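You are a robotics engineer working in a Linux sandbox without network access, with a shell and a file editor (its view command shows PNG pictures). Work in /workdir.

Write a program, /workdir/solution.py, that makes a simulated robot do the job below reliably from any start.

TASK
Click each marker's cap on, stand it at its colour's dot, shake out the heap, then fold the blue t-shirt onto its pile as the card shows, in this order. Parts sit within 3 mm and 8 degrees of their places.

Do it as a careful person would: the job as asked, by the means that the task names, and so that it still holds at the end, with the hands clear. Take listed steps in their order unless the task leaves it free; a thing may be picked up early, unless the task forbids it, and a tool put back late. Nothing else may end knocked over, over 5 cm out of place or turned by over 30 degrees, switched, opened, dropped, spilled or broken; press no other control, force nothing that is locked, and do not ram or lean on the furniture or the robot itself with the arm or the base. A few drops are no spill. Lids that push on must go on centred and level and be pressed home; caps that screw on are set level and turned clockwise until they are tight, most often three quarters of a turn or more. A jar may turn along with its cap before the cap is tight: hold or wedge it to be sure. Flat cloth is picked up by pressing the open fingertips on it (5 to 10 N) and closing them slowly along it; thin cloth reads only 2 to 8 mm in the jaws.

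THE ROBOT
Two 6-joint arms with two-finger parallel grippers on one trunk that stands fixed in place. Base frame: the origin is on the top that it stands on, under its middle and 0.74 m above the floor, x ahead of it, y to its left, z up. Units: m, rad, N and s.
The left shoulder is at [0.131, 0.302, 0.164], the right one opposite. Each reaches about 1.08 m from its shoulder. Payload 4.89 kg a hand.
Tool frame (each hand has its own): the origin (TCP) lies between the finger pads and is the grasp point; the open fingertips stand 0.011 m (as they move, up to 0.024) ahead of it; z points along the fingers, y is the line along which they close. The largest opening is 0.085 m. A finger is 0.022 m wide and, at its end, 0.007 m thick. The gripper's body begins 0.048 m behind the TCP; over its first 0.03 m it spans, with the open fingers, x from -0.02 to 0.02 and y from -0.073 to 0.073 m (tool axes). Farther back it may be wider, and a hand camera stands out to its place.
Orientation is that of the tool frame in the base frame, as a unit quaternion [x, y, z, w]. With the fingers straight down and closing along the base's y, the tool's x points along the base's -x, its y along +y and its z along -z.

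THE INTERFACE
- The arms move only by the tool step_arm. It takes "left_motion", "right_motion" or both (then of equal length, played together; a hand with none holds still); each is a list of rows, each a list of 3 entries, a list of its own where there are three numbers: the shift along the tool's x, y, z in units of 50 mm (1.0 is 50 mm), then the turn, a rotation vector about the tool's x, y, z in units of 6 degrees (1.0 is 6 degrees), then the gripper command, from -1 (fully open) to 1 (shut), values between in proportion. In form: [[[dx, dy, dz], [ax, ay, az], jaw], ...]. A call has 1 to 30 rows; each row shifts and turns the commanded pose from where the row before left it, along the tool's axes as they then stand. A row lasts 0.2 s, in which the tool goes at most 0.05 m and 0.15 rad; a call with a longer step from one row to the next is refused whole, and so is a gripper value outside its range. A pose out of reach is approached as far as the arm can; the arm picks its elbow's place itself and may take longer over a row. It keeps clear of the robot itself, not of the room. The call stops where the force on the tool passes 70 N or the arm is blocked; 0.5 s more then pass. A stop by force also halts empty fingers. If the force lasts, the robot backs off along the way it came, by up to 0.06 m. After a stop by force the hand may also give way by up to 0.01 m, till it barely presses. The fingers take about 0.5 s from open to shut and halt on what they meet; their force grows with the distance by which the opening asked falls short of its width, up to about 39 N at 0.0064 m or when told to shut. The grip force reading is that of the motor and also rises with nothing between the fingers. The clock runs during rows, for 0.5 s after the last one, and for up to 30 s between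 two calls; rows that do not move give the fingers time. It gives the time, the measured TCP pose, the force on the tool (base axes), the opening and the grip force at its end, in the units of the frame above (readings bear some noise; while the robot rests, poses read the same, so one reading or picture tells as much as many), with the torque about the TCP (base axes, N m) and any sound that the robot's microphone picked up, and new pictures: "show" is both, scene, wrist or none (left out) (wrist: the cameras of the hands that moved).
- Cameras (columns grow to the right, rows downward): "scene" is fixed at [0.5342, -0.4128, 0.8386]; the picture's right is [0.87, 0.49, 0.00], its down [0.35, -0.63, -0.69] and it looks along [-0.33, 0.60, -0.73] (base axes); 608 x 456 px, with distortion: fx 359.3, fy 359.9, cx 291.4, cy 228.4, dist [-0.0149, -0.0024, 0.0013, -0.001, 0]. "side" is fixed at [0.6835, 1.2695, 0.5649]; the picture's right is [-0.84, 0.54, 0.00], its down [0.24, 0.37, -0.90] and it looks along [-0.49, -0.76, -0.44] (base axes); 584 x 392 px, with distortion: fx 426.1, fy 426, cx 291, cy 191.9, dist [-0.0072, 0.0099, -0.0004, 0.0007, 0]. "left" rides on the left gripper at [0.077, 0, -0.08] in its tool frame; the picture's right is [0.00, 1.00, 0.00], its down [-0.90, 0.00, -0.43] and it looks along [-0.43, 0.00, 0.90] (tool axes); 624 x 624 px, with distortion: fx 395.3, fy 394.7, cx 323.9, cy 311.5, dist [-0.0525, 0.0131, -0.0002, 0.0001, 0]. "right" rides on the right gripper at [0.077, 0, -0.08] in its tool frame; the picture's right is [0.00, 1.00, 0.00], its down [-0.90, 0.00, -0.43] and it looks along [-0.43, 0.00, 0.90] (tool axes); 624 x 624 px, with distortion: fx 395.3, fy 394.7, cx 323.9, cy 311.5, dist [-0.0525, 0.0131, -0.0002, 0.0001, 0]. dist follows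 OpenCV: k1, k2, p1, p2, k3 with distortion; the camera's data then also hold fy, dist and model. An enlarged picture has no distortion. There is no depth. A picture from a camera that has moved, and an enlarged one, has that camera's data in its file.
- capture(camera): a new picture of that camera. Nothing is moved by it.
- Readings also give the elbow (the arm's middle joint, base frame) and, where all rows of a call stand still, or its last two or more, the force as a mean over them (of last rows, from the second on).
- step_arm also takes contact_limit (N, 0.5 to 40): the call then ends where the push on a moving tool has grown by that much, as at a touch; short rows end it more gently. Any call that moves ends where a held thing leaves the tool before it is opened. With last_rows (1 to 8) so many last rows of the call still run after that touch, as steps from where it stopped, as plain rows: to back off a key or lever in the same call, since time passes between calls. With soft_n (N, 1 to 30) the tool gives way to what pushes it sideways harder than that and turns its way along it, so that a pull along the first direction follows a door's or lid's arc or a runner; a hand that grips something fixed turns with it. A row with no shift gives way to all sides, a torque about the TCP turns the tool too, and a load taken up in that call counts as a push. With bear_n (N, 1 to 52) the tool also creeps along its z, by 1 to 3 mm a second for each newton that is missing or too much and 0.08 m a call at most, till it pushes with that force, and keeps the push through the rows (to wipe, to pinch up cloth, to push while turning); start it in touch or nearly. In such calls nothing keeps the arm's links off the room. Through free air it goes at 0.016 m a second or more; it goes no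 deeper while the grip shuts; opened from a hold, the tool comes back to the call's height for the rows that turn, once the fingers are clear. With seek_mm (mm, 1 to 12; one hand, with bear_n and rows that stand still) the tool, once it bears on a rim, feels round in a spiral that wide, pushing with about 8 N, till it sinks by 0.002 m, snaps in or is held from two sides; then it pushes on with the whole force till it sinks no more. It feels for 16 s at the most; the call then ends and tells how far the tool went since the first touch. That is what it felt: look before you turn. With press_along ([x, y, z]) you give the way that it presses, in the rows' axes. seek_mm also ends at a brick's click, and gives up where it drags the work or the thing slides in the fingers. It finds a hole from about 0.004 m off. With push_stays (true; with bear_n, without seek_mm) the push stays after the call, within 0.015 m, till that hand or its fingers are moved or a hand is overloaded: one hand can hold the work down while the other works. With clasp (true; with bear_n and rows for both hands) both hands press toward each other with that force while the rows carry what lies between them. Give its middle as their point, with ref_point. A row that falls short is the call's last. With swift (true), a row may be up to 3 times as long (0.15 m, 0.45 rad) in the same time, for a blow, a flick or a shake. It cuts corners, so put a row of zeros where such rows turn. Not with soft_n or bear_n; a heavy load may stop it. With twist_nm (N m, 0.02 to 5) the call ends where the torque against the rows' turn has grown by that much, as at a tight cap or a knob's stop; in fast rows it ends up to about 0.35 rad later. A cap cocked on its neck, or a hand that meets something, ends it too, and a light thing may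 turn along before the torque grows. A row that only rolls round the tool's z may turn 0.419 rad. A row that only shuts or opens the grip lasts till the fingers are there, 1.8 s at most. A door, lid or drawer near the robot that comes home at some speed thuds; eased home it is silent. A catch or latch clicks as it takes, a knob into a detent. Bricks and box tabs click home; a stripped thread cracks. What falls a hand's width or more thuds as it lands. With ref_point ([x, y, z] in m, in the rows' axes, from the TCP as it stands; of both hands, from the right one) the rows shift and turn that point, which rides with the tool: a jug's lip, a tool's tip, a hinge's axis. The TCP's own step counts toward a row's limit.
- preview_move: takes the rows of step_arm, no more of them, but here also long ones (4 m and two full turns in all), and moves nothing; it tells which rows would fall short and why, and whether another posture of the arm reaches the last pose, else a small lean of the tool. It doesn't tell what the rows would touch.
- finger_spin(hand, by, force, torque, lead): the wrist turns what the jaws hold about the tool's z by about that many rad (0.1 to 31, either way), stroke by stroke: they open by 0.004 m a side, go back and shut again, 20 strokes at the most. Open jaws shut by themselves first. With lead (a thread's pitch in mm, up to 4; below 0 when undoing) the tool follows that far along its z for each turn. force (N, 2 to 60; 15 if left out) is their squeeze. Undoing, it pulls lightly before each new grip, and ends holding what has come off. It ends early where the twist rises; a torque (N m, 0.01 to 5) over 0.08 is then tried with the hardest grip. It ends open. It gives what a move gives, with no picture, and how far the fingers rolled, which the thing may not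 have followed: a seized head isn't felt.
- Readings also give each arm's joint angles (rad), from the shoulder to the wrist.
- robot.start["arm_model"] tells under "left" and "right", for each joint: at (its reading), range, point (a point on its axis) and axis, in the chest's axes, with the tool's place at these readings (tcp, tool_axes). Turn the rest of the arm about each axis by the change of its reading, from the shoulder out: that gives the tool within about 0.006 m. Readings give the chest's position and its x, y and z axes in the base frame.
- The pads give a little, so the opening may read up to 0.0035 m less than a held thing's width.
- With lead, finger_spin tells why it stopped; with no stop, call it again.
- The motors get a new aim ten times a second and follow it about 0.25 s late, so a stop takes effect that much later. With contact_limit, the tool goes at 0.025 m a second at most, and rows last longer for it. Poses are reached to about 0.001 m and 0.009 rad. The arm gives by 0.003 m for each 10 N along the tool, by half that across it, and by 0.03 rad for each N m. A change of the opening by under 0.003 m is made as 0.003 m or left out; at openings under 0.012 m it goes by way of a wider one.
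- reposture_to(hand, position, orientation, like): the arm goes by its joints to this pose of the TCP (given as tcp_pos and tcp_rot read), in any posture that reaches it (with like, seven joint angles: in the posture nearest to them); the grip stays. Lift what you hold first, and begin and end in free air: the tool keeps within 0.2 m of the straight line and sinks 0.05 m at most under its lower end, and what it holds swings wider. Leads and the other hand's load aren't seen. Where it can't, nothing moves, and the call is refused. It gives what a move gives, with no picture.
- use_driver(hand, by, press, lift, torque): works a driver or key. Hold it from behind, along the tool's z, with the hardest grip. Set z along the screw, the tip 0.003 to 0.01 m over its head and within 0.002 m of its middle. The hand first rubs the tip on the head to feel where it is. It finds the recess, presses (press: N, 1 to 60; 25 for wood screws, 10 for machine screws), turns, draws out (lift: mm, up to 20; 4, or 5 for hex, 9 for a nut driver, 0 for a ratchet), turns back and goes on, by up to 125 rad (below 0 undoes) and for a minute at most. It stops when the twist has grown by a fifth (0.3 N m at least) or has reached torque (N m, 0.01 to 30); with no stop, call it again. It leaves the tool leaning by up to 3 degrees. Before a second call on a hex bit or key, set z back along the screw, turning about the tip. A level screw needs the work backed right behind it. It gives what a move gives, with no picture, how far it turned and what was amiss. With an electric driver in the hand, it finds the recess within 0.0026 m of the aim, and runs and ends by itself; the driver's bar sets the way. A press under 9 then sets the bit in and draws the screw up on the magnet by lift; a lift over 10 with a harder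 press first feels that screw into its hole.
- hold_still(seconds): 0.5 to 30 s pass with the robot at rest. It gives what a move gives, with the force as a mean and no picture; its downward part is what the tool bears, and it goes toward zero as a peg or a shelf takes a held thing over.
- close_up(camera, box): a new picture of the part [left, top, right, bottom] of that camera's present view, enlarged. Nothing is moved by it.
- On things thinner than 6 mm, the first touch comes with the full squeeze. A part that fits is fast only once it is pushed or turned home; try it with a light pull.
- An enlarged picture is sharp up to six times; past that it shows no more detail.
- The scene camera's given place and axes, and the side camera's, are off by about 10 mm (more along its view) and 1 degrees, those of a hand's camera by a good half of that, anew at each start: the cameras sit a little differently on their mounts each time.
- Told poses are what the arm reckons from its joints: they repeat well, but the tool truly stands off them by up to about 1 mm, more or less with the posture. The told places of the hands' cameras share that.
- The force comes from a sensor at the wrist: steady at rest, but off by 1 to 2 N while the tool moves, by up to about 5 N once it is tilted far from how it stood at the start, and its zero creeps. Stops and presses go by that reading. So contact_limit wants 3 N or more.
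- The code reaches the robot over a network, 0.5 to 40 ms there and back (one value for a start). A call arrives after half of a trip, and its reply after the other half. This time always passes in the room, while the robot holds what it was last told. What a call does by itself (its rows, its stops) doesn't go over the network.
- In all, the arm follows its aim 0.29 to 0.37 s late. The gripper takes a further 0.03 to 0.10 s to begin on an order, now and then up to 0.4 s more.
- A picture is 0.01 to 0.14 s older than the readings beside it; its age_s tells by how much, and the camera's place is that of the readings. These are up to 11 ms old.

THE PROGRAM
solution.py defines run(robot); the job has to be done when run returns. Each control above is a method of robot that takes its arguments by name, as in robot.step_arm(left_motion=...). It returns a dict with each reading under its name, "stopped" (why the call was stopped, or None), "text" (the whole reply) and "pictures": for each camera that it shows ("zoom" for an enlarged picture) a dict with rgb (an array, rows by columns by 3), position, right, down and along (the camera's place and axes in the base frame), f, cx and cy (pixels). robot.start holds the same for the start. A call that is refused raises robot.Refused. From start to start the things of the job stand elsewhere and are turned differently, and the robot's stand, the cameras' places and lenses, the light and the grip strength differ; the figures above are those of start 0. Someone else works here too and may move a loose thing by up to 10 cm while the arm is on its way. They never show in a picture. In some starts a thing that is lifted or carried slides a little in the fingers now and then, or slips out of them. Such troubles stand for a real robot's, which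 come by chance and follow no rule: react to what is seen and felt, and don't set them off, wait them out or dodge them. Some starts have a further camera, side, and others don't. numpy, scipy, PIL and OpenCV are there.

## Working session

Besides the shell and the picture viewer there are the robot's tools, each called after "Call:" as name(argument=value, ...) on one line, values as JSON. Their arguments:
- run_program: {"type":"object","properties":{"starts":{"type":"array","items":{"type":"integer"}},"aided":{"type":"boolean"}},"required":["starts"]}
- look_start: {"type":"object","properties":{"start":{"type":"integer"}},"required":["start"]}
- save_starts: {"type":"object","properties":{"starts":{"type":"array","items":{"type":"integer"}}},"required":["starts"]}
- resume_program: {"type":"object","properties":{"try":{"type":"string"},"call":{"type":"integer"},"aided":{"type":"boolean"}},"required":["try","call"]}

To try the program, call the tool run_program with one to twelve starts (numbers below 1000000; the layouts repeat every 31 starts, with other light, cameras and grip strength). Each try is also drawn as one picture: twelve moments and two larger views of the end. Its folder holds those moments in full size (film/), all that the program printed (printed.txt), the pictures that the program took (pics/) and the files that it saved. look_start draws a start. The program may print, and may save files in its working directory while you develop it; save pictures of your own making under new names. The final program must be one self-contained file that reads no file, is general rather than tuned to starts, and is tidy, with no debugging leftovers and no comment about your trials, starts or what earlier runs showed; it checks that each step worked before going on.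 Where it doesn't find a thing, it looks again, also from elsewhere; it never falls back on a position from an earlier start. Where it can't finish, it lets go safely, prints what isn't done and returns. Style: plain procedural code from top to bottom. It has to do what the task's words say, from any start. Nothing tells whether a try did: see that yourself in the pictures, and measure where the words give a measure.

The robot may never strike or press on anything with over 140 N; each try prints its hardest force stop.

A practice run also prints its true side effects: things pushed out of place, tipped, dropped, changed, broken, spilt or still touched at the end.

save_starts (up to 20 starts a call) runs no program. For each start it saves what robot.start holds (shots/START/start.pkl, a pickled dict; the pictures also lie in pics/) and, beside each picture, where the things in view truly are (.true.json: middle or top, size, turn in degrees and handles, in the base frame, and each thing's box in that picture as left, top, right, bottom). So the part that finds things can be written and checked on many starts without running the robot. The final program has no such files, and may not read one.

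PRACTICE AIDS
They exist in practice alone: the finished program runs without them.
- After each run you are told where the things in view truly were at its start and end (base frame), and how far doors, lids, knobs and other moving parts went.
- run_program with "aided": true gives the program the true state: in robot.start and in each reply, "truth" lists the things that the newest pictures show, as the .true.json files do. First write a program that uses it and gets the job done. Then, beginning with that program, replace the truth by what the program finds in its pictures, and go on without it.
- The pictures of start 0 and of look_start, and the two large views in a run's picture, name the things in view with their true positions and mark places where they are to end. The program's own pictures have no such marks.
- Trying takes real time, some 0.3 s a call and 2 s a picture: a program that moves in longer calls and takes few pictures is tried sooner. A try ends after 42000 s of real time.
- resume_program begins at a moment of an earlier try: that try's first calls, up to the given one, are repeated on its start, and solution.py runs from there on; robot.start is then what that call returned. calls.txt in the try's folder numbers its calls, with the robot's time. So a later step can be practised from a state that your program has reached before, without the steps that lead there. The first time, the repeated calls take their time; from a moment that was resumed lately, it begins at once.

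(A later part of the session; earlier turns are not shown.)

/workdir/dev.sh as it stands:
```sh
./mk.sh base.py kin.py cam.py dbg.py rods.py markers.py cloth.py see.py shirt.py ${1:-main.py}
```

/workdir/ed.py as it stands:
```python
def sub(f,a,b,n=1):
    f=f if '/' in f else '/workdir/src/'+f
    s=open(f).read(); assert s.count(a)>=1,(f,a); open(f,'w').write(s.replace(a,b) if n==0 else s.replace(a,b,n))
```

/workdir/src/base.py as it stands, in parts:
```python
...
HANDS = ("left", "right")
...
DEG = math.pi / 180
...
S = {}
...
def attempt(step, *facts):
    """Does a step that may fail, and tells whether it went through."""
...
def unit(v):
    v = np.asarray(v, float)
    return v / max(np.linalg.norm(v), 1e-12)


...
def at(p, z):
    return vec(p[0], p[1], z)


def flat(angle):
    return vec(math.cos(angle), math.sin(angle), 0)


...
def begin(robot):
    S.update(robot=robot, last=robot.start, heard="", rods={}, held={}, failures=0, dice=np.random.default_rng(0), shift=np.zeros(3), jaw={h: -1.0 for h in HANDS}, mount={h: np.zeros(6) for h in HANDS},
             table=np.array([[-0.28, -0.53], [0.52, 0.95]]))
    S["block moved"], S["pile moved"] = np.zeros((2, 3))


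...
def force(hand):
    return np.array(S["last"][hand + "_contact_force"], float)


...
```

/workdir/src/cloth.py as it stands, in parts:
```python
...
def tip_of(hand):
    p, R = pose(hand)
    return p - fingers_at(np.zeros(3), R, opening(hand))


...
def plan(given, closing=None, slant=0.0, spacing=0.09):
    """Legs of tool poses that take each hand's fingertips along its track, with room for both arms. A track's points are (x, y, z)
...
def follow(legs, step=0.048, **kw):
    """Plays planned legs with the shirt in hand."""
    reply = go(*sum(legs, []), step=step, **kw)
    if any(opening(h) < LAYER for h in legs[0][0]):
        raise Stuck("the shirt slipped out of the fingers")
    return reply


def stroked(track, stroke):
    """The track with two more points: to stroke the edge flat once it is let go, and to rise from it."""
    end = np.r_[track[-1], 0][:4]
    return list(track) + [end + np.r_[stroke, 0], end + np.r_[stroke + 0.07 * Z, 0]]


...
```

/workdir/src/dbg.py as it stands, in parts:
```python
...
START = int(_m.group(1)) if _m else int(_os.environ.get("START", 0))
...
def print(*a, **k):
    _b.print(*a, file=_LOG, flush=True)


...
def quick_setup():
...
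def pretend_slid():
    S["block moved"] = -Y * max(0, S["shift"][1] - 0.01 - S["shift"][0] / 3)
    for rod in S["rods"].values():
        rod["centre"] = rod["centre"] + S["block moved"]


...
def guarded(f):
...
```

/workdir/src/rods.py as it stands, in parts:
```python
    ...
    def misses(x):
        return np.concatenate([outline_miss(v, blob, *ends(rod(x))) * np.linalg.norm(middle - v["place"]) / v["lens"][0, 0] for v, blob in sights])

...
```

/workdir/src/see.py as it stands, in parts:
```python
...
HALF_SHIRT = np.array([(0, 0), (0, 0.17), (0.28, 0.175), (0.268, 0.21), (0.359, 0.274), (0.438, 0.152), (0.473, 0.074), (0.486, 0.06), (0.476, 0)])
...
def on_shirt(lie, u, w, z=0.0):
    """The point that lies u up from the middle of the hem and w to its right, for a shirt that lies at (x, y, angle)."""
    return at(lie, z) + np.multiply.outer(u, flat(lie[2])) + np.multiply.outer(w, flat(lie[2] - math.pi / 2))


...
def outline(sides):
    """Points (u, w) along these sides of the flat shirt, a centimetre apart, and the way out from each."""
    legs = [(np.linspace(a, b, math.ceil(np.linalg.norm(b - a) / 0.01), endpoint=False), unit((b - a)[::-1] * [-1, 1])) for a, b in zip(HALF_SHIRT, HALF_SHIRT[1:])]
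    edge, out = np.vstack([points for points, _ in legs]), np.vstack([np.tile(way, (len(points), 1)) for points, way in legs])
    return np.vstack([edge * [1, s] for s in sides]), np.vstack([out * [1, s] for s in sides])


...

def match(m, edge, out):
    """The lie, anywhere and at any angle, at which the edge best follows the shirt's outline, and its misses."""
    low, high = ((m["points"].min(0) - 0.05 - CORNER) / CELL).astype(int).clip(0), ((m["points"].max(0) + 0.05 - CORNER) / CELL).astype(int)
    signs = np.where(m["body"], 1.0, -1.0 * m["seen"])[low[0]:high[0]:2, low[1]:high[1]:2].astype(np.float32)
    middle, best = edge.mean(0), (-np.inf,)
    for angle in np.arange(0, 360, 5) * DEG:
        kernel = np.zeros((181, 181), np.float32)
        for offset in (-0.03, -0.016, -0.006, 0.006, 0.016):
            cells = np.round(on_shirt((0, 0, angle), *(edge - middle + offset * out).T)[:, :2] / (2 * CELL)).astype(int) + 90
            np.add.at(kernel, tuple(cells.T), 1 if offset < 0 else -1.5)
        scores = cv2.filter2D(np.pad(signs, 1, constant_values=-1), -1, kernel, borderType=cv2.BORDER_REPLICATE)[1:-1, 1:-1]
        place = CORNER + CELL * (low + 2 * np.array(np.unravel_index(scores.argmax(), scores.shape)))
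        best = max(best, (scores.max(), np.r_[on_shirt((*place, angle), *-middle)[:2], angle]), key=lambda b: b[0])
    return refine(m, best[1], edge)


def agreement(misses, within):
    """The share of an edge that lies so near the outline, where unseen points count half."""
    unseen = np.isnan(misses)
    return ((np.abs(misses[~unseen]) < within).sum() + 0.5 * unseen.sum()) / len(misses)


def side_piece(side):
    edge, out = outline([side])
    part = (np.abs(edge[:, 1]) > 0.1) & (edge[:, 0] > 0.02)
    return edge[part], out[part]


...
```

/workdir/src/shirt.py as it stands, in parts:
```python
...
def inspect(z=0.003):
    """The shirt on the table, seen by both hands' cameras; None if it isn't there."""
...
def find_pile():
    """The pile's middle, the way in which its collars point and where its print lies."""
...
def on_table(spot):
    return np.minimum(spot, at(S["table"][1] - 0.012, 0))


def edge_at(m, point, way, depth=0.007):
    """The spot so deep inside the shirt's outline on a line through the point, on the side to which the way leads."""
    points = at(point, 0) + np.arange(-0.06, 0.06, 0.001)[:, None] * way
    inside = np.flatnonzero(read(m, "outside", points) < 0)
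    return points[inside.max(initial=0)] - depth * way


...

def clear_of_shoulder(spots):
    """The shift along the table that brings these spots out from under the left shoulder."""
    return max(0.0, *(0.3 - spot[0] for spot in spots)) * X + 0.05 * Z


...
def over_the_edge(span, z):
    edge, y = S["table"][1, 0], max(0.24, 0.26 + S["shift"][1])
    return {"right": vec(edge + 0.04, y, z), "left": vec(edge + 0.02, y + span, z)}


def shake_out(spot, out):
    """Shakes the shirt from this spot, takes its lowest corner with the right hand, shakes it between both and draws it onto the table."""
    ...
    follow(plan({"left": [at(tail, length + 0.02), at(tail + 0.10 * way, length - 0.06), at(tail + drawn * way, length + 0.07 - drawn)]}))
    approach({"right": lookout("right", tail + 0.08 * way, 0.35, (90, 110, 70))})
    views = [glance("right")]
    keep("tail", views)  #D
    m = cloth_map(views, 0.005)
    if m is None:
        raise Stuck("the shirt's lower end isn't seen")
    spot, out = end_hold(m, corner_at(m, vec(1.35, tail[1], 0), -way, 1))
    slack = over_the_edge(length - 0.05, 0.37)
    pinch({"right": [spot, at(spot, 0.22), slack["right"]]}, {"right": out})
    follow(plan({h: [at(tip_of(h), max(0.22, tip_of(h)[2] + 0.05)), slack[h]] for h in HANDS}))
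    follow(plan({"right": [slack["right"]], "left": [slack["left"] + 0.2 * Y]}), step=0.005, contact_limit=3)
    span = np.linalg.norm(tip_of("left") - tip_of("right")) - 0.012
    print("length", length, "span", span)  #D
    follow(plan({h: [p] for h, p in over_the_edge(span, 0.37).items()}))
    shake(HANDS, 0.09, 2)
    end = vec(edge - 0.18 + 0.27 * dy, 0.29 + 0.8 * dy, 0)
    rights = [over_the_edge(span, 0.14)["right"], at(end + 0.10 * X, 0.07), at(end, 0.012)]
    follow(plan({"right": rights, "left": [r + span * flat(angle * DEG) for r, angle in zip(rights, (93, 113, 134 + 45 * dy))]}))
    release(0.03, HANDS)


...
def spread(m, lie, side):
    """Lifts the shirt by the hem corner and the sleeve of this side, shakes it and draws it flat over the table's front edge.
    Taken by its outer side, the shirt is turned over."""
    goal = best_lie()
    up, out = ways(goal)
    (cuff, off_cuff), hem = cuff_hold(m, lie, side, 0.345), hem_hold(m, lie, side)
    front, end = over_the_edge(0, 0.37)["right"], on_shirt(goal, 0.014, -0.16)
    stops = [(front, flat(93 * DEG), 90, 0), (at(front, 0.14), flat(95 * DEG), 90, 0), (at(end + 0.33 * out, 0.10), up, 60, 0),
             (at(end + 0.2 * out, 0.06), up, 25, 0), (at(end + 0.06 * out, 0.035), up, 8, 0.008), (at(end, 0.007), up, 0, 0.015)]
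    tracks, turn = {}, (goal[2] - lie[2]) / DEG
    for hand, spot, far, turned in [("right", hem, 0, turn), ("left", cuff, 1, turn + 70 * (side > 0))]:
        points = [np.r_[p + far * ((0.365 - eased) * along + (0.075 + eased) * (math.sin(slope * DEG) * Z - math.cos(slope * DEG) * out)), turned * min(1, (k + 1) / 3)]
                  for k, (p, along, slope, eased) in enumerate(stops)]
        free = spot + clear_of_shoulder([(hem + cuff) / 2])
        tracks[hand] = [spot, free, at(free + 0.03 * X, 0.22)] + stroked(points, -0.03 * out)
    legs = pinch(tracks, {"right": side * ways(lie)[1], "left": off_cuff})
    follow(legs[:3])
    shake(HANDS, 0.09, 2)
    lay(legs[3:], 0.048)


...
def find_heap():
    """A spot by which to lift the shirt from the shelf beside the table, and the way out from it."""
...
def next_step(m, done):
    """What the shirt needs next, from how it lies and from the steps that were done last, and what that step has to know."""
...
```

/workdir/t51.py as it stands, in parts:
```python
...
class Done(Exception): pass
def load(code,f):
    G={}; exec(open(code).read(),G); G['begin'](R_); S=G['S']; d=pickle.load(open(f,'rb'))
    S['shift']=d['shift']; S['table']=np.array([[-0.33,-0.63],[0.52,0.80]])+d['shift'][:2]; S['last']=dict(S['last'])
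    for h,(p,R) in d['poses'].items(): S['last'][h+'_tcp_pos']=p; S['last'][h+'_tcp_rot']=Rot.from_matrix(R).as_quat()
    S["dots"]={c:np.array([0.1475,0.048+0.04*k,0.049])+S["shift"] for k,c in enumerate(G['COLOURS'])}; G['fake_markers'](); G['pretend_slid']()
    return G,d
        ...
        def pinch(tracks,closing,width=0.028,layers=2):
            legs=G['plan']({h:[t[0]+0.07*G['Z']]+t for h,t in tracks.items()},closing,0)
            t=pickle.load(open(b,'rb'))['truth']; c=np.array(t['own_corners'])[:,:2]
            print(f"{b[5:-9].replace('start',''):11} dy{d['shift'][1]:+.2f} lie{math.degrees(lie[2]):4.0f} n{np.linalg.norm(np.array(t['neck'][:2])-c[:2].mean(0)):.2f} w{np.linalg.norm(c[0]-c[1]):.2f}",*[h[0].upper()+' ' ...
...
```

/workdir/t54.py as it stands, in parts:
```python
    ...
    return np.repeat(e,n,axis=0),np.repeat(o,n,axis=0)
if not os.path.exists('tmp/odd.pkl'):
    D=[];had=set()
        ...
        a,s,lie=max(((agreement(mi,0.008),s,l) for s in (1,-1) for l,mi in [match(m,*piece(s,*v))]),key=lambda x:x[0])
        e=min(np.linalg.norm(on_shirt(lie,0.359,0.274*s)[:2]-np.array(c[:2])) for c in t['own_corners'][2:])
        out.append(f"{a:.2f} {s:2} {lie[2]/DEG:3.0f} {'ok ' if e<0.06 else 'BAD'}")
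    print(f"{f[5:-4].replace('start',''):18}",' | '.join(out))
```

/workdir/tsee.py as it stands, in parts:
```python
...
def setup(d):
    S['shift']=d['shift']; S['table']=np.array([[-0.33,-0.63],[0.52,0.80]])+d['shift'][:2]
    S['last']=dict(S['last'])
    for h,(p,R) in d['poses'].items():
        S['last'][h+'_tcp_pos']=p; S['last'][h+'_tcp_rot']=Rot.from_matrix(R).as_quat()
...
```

```bash
cd /workdir && cp src/shirt.py src/shirt_v4.py && cp src/see.py src/see_v1.py && cp src/cloth.py src/cloth_v7.py && python - <<'E'
from ed import sub
sub('see.py','''def match(m, edge, out):
    """The lie, anywhere and at any angle, at which the edge best follows the shirt's outline, and its misses."""''','''def match(m, edge, out, angles=range(75, 130, 5)):
    """The lie, anywhere and at about one of these angles, at which the edge best follows the shirt's outline, and its misses."""''')
sub('see.py','for angle in np.arange(0, 360, 5) * DEG:','for angle in np.array(angles) * DEG:')
sub('see.py','''def side_piece(side):
    edge, out = outline([side])
    part = (np.abs(edge[:, 1]) > 0.1) & (edge[:, 0] > 0.02)
    return edge[part], out[part]''','''def side_piece(side):
    """The outline from the hem to the shoulder, in which the armpit counts threefold."""
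    edge, out = outline([side])
    counts = (np.abs(edge[:, 1]) > 0.1) * (edge[:, 0] > 0.02) * (1 + 2 * (np.linalg.norm(np.abs(edge) - HALF_SHIRT[2], axis=1) < 0.045))
    return np.repeat(edge, counts, axis=0), np.repeat(out, counts, axis=0)''')
E
cat > t55.py <<'E'
from tsee import *
D=pickle.load(open('tmp/odd.pkl','rb'))
for f,d,m in D:
    setup(d); t=d['truth']; out=[]
    for ang,sides in [(range(75,130,5),(1,)),(range(75,130,5),(-1,)),(range(0,360,5),(1,-1))]:
        a,s,lie=max(((agreement(mi,0.013),s,l) for s in sides for l,mi in [match(m,*side_piece(s),ang)]),key=lambda x:x[0])
        e=min(np.linalg.norm(on_shirt(lie,0.359,0.274*s)[:2]-np.array(c[:2])) for c in t['own_corners'][2:])
        h=min(np.linalg.norm(on_shirt(lie,0,0.17*s)[:2]-np.array(c[:2])) for c in t['own_corners'][:2])
        out.append(f"{a:.2f} {s:2} {lie[2]/DEG:3.0f} {'ok ' if e<0.06 else 'BAD'} {h*100:2.0f}")
    print(f"{f[5:-4].replace('start',''):18}",' | '.join(out))
E
time python t55.py
```

```text
066_6/v05_diag     0.81  1 101 ok   5 | 0.60 -1  78 BAD 34 | 0.81  1 101 ok   5
068_4/v08_diag     0.72  1  99 ok   3 | 0.66 -1  87 BAD 28 | 0.72  1  99 ok   3
069_11/v05_diag    0.70  1  94 ok   6 | 0.66 -1  95 BAD 25 | 0.70  1  94 ok   6
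069_2/v05_diag     0.69  1 100 ok   5 | 0.72 -1  85 BAD 27 | 0.69  1 100 ok   5
069_24/v05_diag    0.78  1 103 ok   4 | 0.71 -1  85 BAD 30 | 0.78  1 103 ok   4
069_25/v05_diag    0.92  1 100 ok   4 | 0.74 -1  71 ok  36 | 0.92  1 100 ok   4
070_1/v05_diag     0.55  1 108 BAD 17 | 0.67 -1  80 BAD 36 | 0.72  1 166 BAD 12
070_1/v08_diag     0.64  1 125 BAD 22 | 0.59 -1  91 BAD 41 | 1.00 -1   6 ok   6
070_1/v11_diag     0.59  1  94 ok  21 | 0.50 -1 100 BAD 18 | 0.69 -1 194 BAD 34
070_1/v14_diag     0.70  1 126 BAD 37 | 0.55 -1 107 BAD 35 | 0.93 -1 274 ok   2
070_11/v06_flat    0.88  1 105 ok   0 | 0.81 -1 104 ok   1 | 0.88  1 105 ok   0
070_16/v06_flat    0.90  1 101 ok   1 | 0.93 -1 100 ok   2 | 0.93 -1 100 ok   2
070_19/v11_stuck   0.60  1  93 BAD  6 | 0.61 -1  86 BAD  6 | 0.60  1  93 BAD  6
070_22/v06_flat    0.88  1  99 ok   1 | 1.00 -1 100 ok   1 | 1.00 -1 100 ok   1
070_22/v09_flat    0.69  1 109 ok   1 | 0.68 -1  77 ok  14 | 0.69  1 109 ok   1
070_22/v12_diag    0.48  1 112 BAD 37 | 0.67 -1  86 BAD 32 | 0.86 -1 352 ok   7
070_24/v10_flat    0.84  1 104 ok   1 | 0.82 -1 104 ok   2 | 0.84  1 104 ok   1
070_24/v13_diag    0.56  1 117 BAD 27 | 0.66 -1  62 BAD 38 | 0.72 -1  -2 ok   3
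070_6/v05_diag     0.57  1 111 BAD 29 | 0.67 -1 125 BAD 28 | 0.92 -1 352 ok  20
070_6/v08_diag     0.54  1  95 BAD 11 | 0.54 -1 114 BAD 14 | 0.99  1 153 ok   1
070_6/v11_diag     0.58  1 122 BAD 26 | 0.67 -1  61 BAD 35 | 1.00 -1   2 ok   2
070_6/v14_diag     0.66  1 110 ok  12 | 0.69 -1  74 ok  45 | 0.69 -1 244 BAD 17
073_0/v15_flat     0.84  1 101 ok   1 | 0.81 -1 103 ok   1 | 0.84  1 101 ok   1
073_0/v18_diag     0.53  1 109 BAD 28 | 0.66 -1  63 BAD 39 | 1.00 -1   3 ok   3
073_10/v19_flat    0.84  1 109 ok   1 | 0.58 -1 106 ok   2 | 0.84  1 109 ok   1
073_13/v16_flat    0.76  1  98 ok   2 | 1.00 -1  96 ok   1 | 1.00 -1  96 ok   1
073_17/v15_stuck   0.63  1 104 BAD 27 | 0.63 -1  73 BAD 32 | 0.66  1 236 BAD 37
073_17/v18_diag    0.67  1  75 BAD 38 | 0.77 -1 116 BAD 37 | 0.73 -1 221 ok   2
073_17/v19_flat    0.41  1  92 BAD 39 | 0.76 -1  71 BAD 37 | 1.00  1 312 ok   2
073_25/v15_diag    0.70  1 117 ok  12 | 0.61 -1 123 BAD 11 | 0.70  1 117 ok  12
073_25/v18_diag    0.60  1 110 BAD 28 | 0.57 -1 127 BAD 32 | 0.64  1  30 ok  46
073_25/v21_diag    0.55  1  75 BAD 40 | 0.66 -1  80 BAD 52 | 0.86 -1 220 ok   3
real	0m25.720s
user	0m25.305s
sys	0m0.556s
```

```bash
cd /workdir && python - <<'E'
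from ed import sub
sub('shirt.py','''    slack = over_the_edge(length - 0.05, 0.37)
    pinch({"right": [spot, at(spot, 0.22), slack["right"]]}, {"right": out})
    follow(plan({h: [at(tip_of(h), max(0.22, tip_of(h)[2] + 0.05)), slack[h]] for h in HANDS}))
    follow(plan({"right": [slack["right"]], "left": [slack["left"] + 0.2 * Y]}), step=0.005, contact_limit=3)
    span = np.linalg.norm(tip_of("left") - tip_of("right")) - 0.012
    print("length", length, "span", span)  #D
    follow(plan({h: [p] for h, p in over_the_edge(span, 0.37).items()}))
''','''    span = 0.075 + 0.69 * np.linalg.norm((tip_of("left") - spot)[:2]) + 0.9 * tip_of("left")[2]
    slack = over_the_edge(span - 0.04, 0.37)
    pinch({"right": [spot, at(spot, 0.22), slack["right"]]}, {"right": out})
    follow(plan({h: [at(tip_of(h), max(0.22, tip_of(h)[2] + 0.05)), slack[h]] for h in HANDS}))
    if follow(plan({h: [p] for h, p in over_the_edge(span, 0.37).items()}), step=0.004, contact_limit=3)["stopped"]:
        span = np.linalg.norm(tip_of("left") - tip_of("right")) - 0.015
        follow(plan({h: [p] for h, p in over_the_edge(span, 0.37).items()}))
    print("length", length, "span", span, force("left"), force("right"))  #D
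''')
sub('shirt.py','''    front, end = over_the_edge(0, 0.37)["right"], on_shirt(goal, 0.014, -0.16)
    stops = [(front, flat(93 * DEG), 90, 0), (at(front, 0.14), flat(95 * DEG), 90, 0), (at(end + 0.33 * out, 0.10), up, 60, 0),
             (at(end + 0.2 * out, 0.06), up, 25, 0), (at(end + 0.06 * out, 0.035), up, 8, 0.008), (at(end, 0.007), up, 0, 0.015)]
    tracks, turn = {}, (goal[2] - lie[2]) / DEG
    for hand, spot, far, turned in [("right", hem, 0, turn), ("left", cuff, 1, turn + 70 * (side > 0))]:
        points = [np.r_[p + far * ((0.365 - eased) * along + (0.075 + eased) * (math.sin(slope * DEG) * Z - math.cos(slope * DEG) * out)), turned * min(1, (k + 1) / 3)]
                  for k, (p, along, slope, eased) in enumerate(stops)]
        free = spot + clear_of_shoulder([(hem + cuff) / 2])
        tracks[hand] = [spot, free, at(free + 0.03 * X, 0.22)] + stroked(points, -0.03 * out)
''','''    front, end, armpit = over_the_edge(0, 0.37)["right"] + V["side"] * Y, on_shirt(goal, 0.014, -0.16), on_shirt(lie, *HALF_SHIRT[2] * [1, side])
    span, angle, lead = min(np.linalg.norm(hem - armpit) + np.linalg.norm(cuff - armpit), 0.373), goal[2] / DEG, V["lead"]
    free = {h: spot + clear_of_shoulder([(hem + cuff) / 2]) for h, spot in [("right", hem), ("left", cuff)]}
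    tracks = {h: [spot, free[h], at(free[h] + 0.03 * X, 0.22)] for h, spot in [("right", hem), ("left", cuff)]}
    for point, along, slope, down in [(front, 93, 90, 0), (at(front, 0.14), 95, 90, 0), (at(end + 0.33 * out + V["side"] * Y, 0.10), angle, 60, 0),
                                      (at(end + 0.2 * out + 0.6 * V["side"] * Y, 0.06), angle, 25, 0), (at(end + 0.06 * out, 0.035), angle, 8, 0.55), (at(end, 0.007), angle, 0, 1)]:
        ahead = (lead + (0.09 - lead) * down) * (math.sin(slope * DEG) * Z - math.cos(slope * DEG) * out)
        tracks["right"].append(np.r_[point, along - lie[2] / DEG])
        tracks["left"].append(np.r_[point + (span - 0.012 * down) * unit(0.35 * flat(along * DEG) + ahead), along - lie[2] / DEG + 35 * (side + down)])
    tracks = {h: stroked(track, -0.03 * out) for h, track in tracks.items()}
    print("variant", V["lead"], V["side"], span)  #D
''')
sub('shirt.py','''def clear_of_shoulder''','''def sleeve_hold(m, lie, side):
    """A spot on the sleeve's upper edge, from which the opposite hem corner hangs lowest, and the way out from it."""
    out = on_shirt((0, 0, lie[2]), 0.84, 0.54 * side)
    return on_table(edge_at(m, on_shirt(lie, 0.385, 0.2 * side), out, 0.01)), out


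def clear_of_shoulder''')
E
cat > src/b2.py <<'E'


def run(robot):
    global V
    begin(robot)
    V = {}
    S["dice"] = np.random.default_rng(START)
    def job():
        quick_setup()
        pretend_slid()
        find_pile()
        shake_out(*find_heap())
        S["tag"] = "diag"
        for k in range(5):
            m = inspect()
            next_step(m, [])
            lie = match(m, *side_piece(1))[0]
            if k < 4:
                V["lead"], V["side"] = [(0.075, 0), (0.02, 0), (-0.03, 0), (0, 0.05)][(k + ORDER.index(START)) % 4]
                S["tag"] = "flat"
                if not attempt(spread, m, lie, 1):
                    attempt(put_shirt_down)
                    attempt(release, 0.04, HANDS)
        shake_out(*sleeve_hold(m, match(m, *side_piece(-1))[0], -1))
        S["tag"] = "diag"
        next_step(inspect(), [])
    guarded(job)


ORDER = [0, 1, 5, 6, 4, 8, 9, 10, 2, 3, 13, 29]
E
./dev.sh b2.py; cat mk.sh; (python dry2.py 0 1 5 6 4 8 > tmp/o1.txt 2>&1 & python dry2.py 9 10 2 3 13 29 > tmp/o2.txt 2>&1; wait); cat tmp/o1.txt tmp/o2.txt | grep '!!' | cut -c1-170 | grep -v 'heap pinch'
```

```text
#!/bin/bash
cd /workdir/src; cat "$@" > ../solution.py
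!! start 0
!! tail pinch r[236. -15.] cost 3
!! diag pinch r[78.  0.] l[223.   0.] cost 19
!! flat pinch r[284. -15.] l[249.  15.] cost 22
!! flat pinch r[104.  15.] l[249.  15.] cost 24
!! flat pinch r[104.  15.] l[249.  15.] cost 26
!! flat pinch l[227.  15.] cost 3
!! tail pinch r[236. -15.] cost 3
!! time 243.4
!! start 1
!! tail pinch r[236. -15.] cost 3
!! diag pinch r[258.  -0.] l[223.  -0.] cost 24
!! flat pinch r[104.  15.] l[249.  15.] cost 24
!! flat pinch r[104.  15.] l[249.  15.] cost 26
!! flat pinch r[104.  15.] l[249.  15.] cost 17
!! flat pinch l[227.  15.] cost 3
!! tail pinch r[236. -15.] cost 3
!! time 243.8
!! start 5
!! tail pinch r[236. -15.] cost 3
!! diag pinch r[78.  0.] l[223.  -0.] cost 27
!! flat pinch r[104.  15.] l[249.  15.] cost 26
!! flat pinch r[104.  15.] l[249.  15.] cost 17
!! flat pinch r[284. -15.] l[249.  15.] cost 22
!! flat pinch l[227.  15.] cost 3
!! tail pinch r[236. -15.] cost 3
!! time 243.2
!! start 6
!! tail pinch r[236. -15.] cost 3
!! diag pinch r[78.  0.] l[223.  -0.] cost 29
!! flat pinch r[104.  15.] l[249.  15.] cost 17
!! flat pinch r[284. -15.] l[249.  15.] cost 22
!! flat pinch r[104.  15.] l[249.  15.] cost 24
!! flat pinch l[227.  15.] cost 3
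!! tail pinch r[236. -15.] cost 3
!! time 243.6
!! start 4
!! tail pinch r[236. -30.] cost 15
!! diag pinch r[84. 30.] l[229.  15.] cost 43
!! flat pinch r[106.  30.] l[251.  15.] cost 52
!! flat pinch r[106.  30.] l[251.  15.] cost 55
!! flat pinch r[106.  30.] l[251.  15.] cost 62
!! flat pinch l[229.   0.] cost 0
!! tail pinch r[236. -30.] cost 15
!! time 233.0
!! start 8
!! tail pinch r[236. -30.] cost 15
!! diag pinch r[84. 30.] l[229.  15.] cost 50
!! flat pinch r[106.  30.] l[251.  15.] cost 55
!! flat pinch r[106.  30.] l[251.  15.] cost 62
!! flat pinch r[106.  30.] l[251.  15.] cost 44
!! flat pinch l[229.  -0.] cost 0
!! tail pinch r[236. -30.] cost 15
!! time 233.0
!! start 9
!! tail pinch r[236. -30.] cost 15
!! diag pinch r[84. 30.] l[229.  15.] cost 55
!! flat pinch r[106.  30.] l[251.  15.] cost 62
!! flat pinch r[106.  30.] l[251.  15.] cost 44
!! flat pinch r[106.  30.] l[251.  15.] cost 52
!! flat pinch l[229.  -0.] cost 0
!! tail pinch r[236. -30.] cost 15
!! time 233.2
!! start 10
!! tail pinch r[236. -30.] cost 15
!! diag pinch r[84. 30.] l[229.  15.] cost 62
!! flat pinch r[106.  30.] l[251.  15.] cost 44
!! flat pinch r[106.  30.] l[251.  15.] cost 52
!! flat pinch r[106.  30.] l[251.  15.] cost 55
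!! flat pinch l[229.   0.] cost 0
!! tail pinch r[236. -30.] cost 15
!! time 233.2
!! start 2
!! tail pinch r[236. -15.] cost 4
!! diag pinch r[81. 15.] l[226.  15.] cost 20
!! flat pinch r[106.  30.] l[251.  15.] cost 24
!! flat pinch r[106.  30.] l[251.  15.] cost 23
!! flat pinch r[106.  30.] l[251.  15.] cost 25
!! flat pinch l[229.  15.] cost 3
!! tail pinch r[236. -15.] cost 4
!! time 228.0
!! start 3
!! tail pinch r[236. -15.] cost 4
!! diag pinch r[81. 15.] l[226.  15.] cost 22
!! flat pinch r[106.  30.] l[251.  15.] cost 23
!! flat pinch r[106.  30.] l[251.  15.] cost 25
!! flat pinch r[106.  30.] l[251.  15.] cost 22
!! flat pinch l[229.  15.] cost 3
!! tail pinch r[236. -15.] cost 4
!! time 228.0
!! start 13
!! tail pinch r[236. -15.] cost 1
!! diag pinch r[258.  -0.] l[223.   0.] cost 19
!! flat pinch r[280. -15.] l[245.  15.] cost 21
!! flat pinch r[100.  15.] l[245.  15.] cost 18
!! flat pinch r[280. -15.] l[245.  15.] cost 19
!! flat pinch l[223.  30.] cost 7
!! tail pinch r[236. -15.] cost 1
!! time 264.8
!! start 29
!! tail pinch r[236. -15.] cost 1
!! diag pinch r[258.  -0.] l[223.  -0.] cost 21
!! flat pinch r[282. -15.] l[247.  15.] cost 15
!! flat pinch r[282. -15.] l[247.  15.] cost 18
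!! flat pinch r[282. -15.] l[247.  15.] cost 18
!! flat pinch l[225.  15.] cost 3
!! tail pinch r[236. -15.] cost 1
!! time 265.5
```

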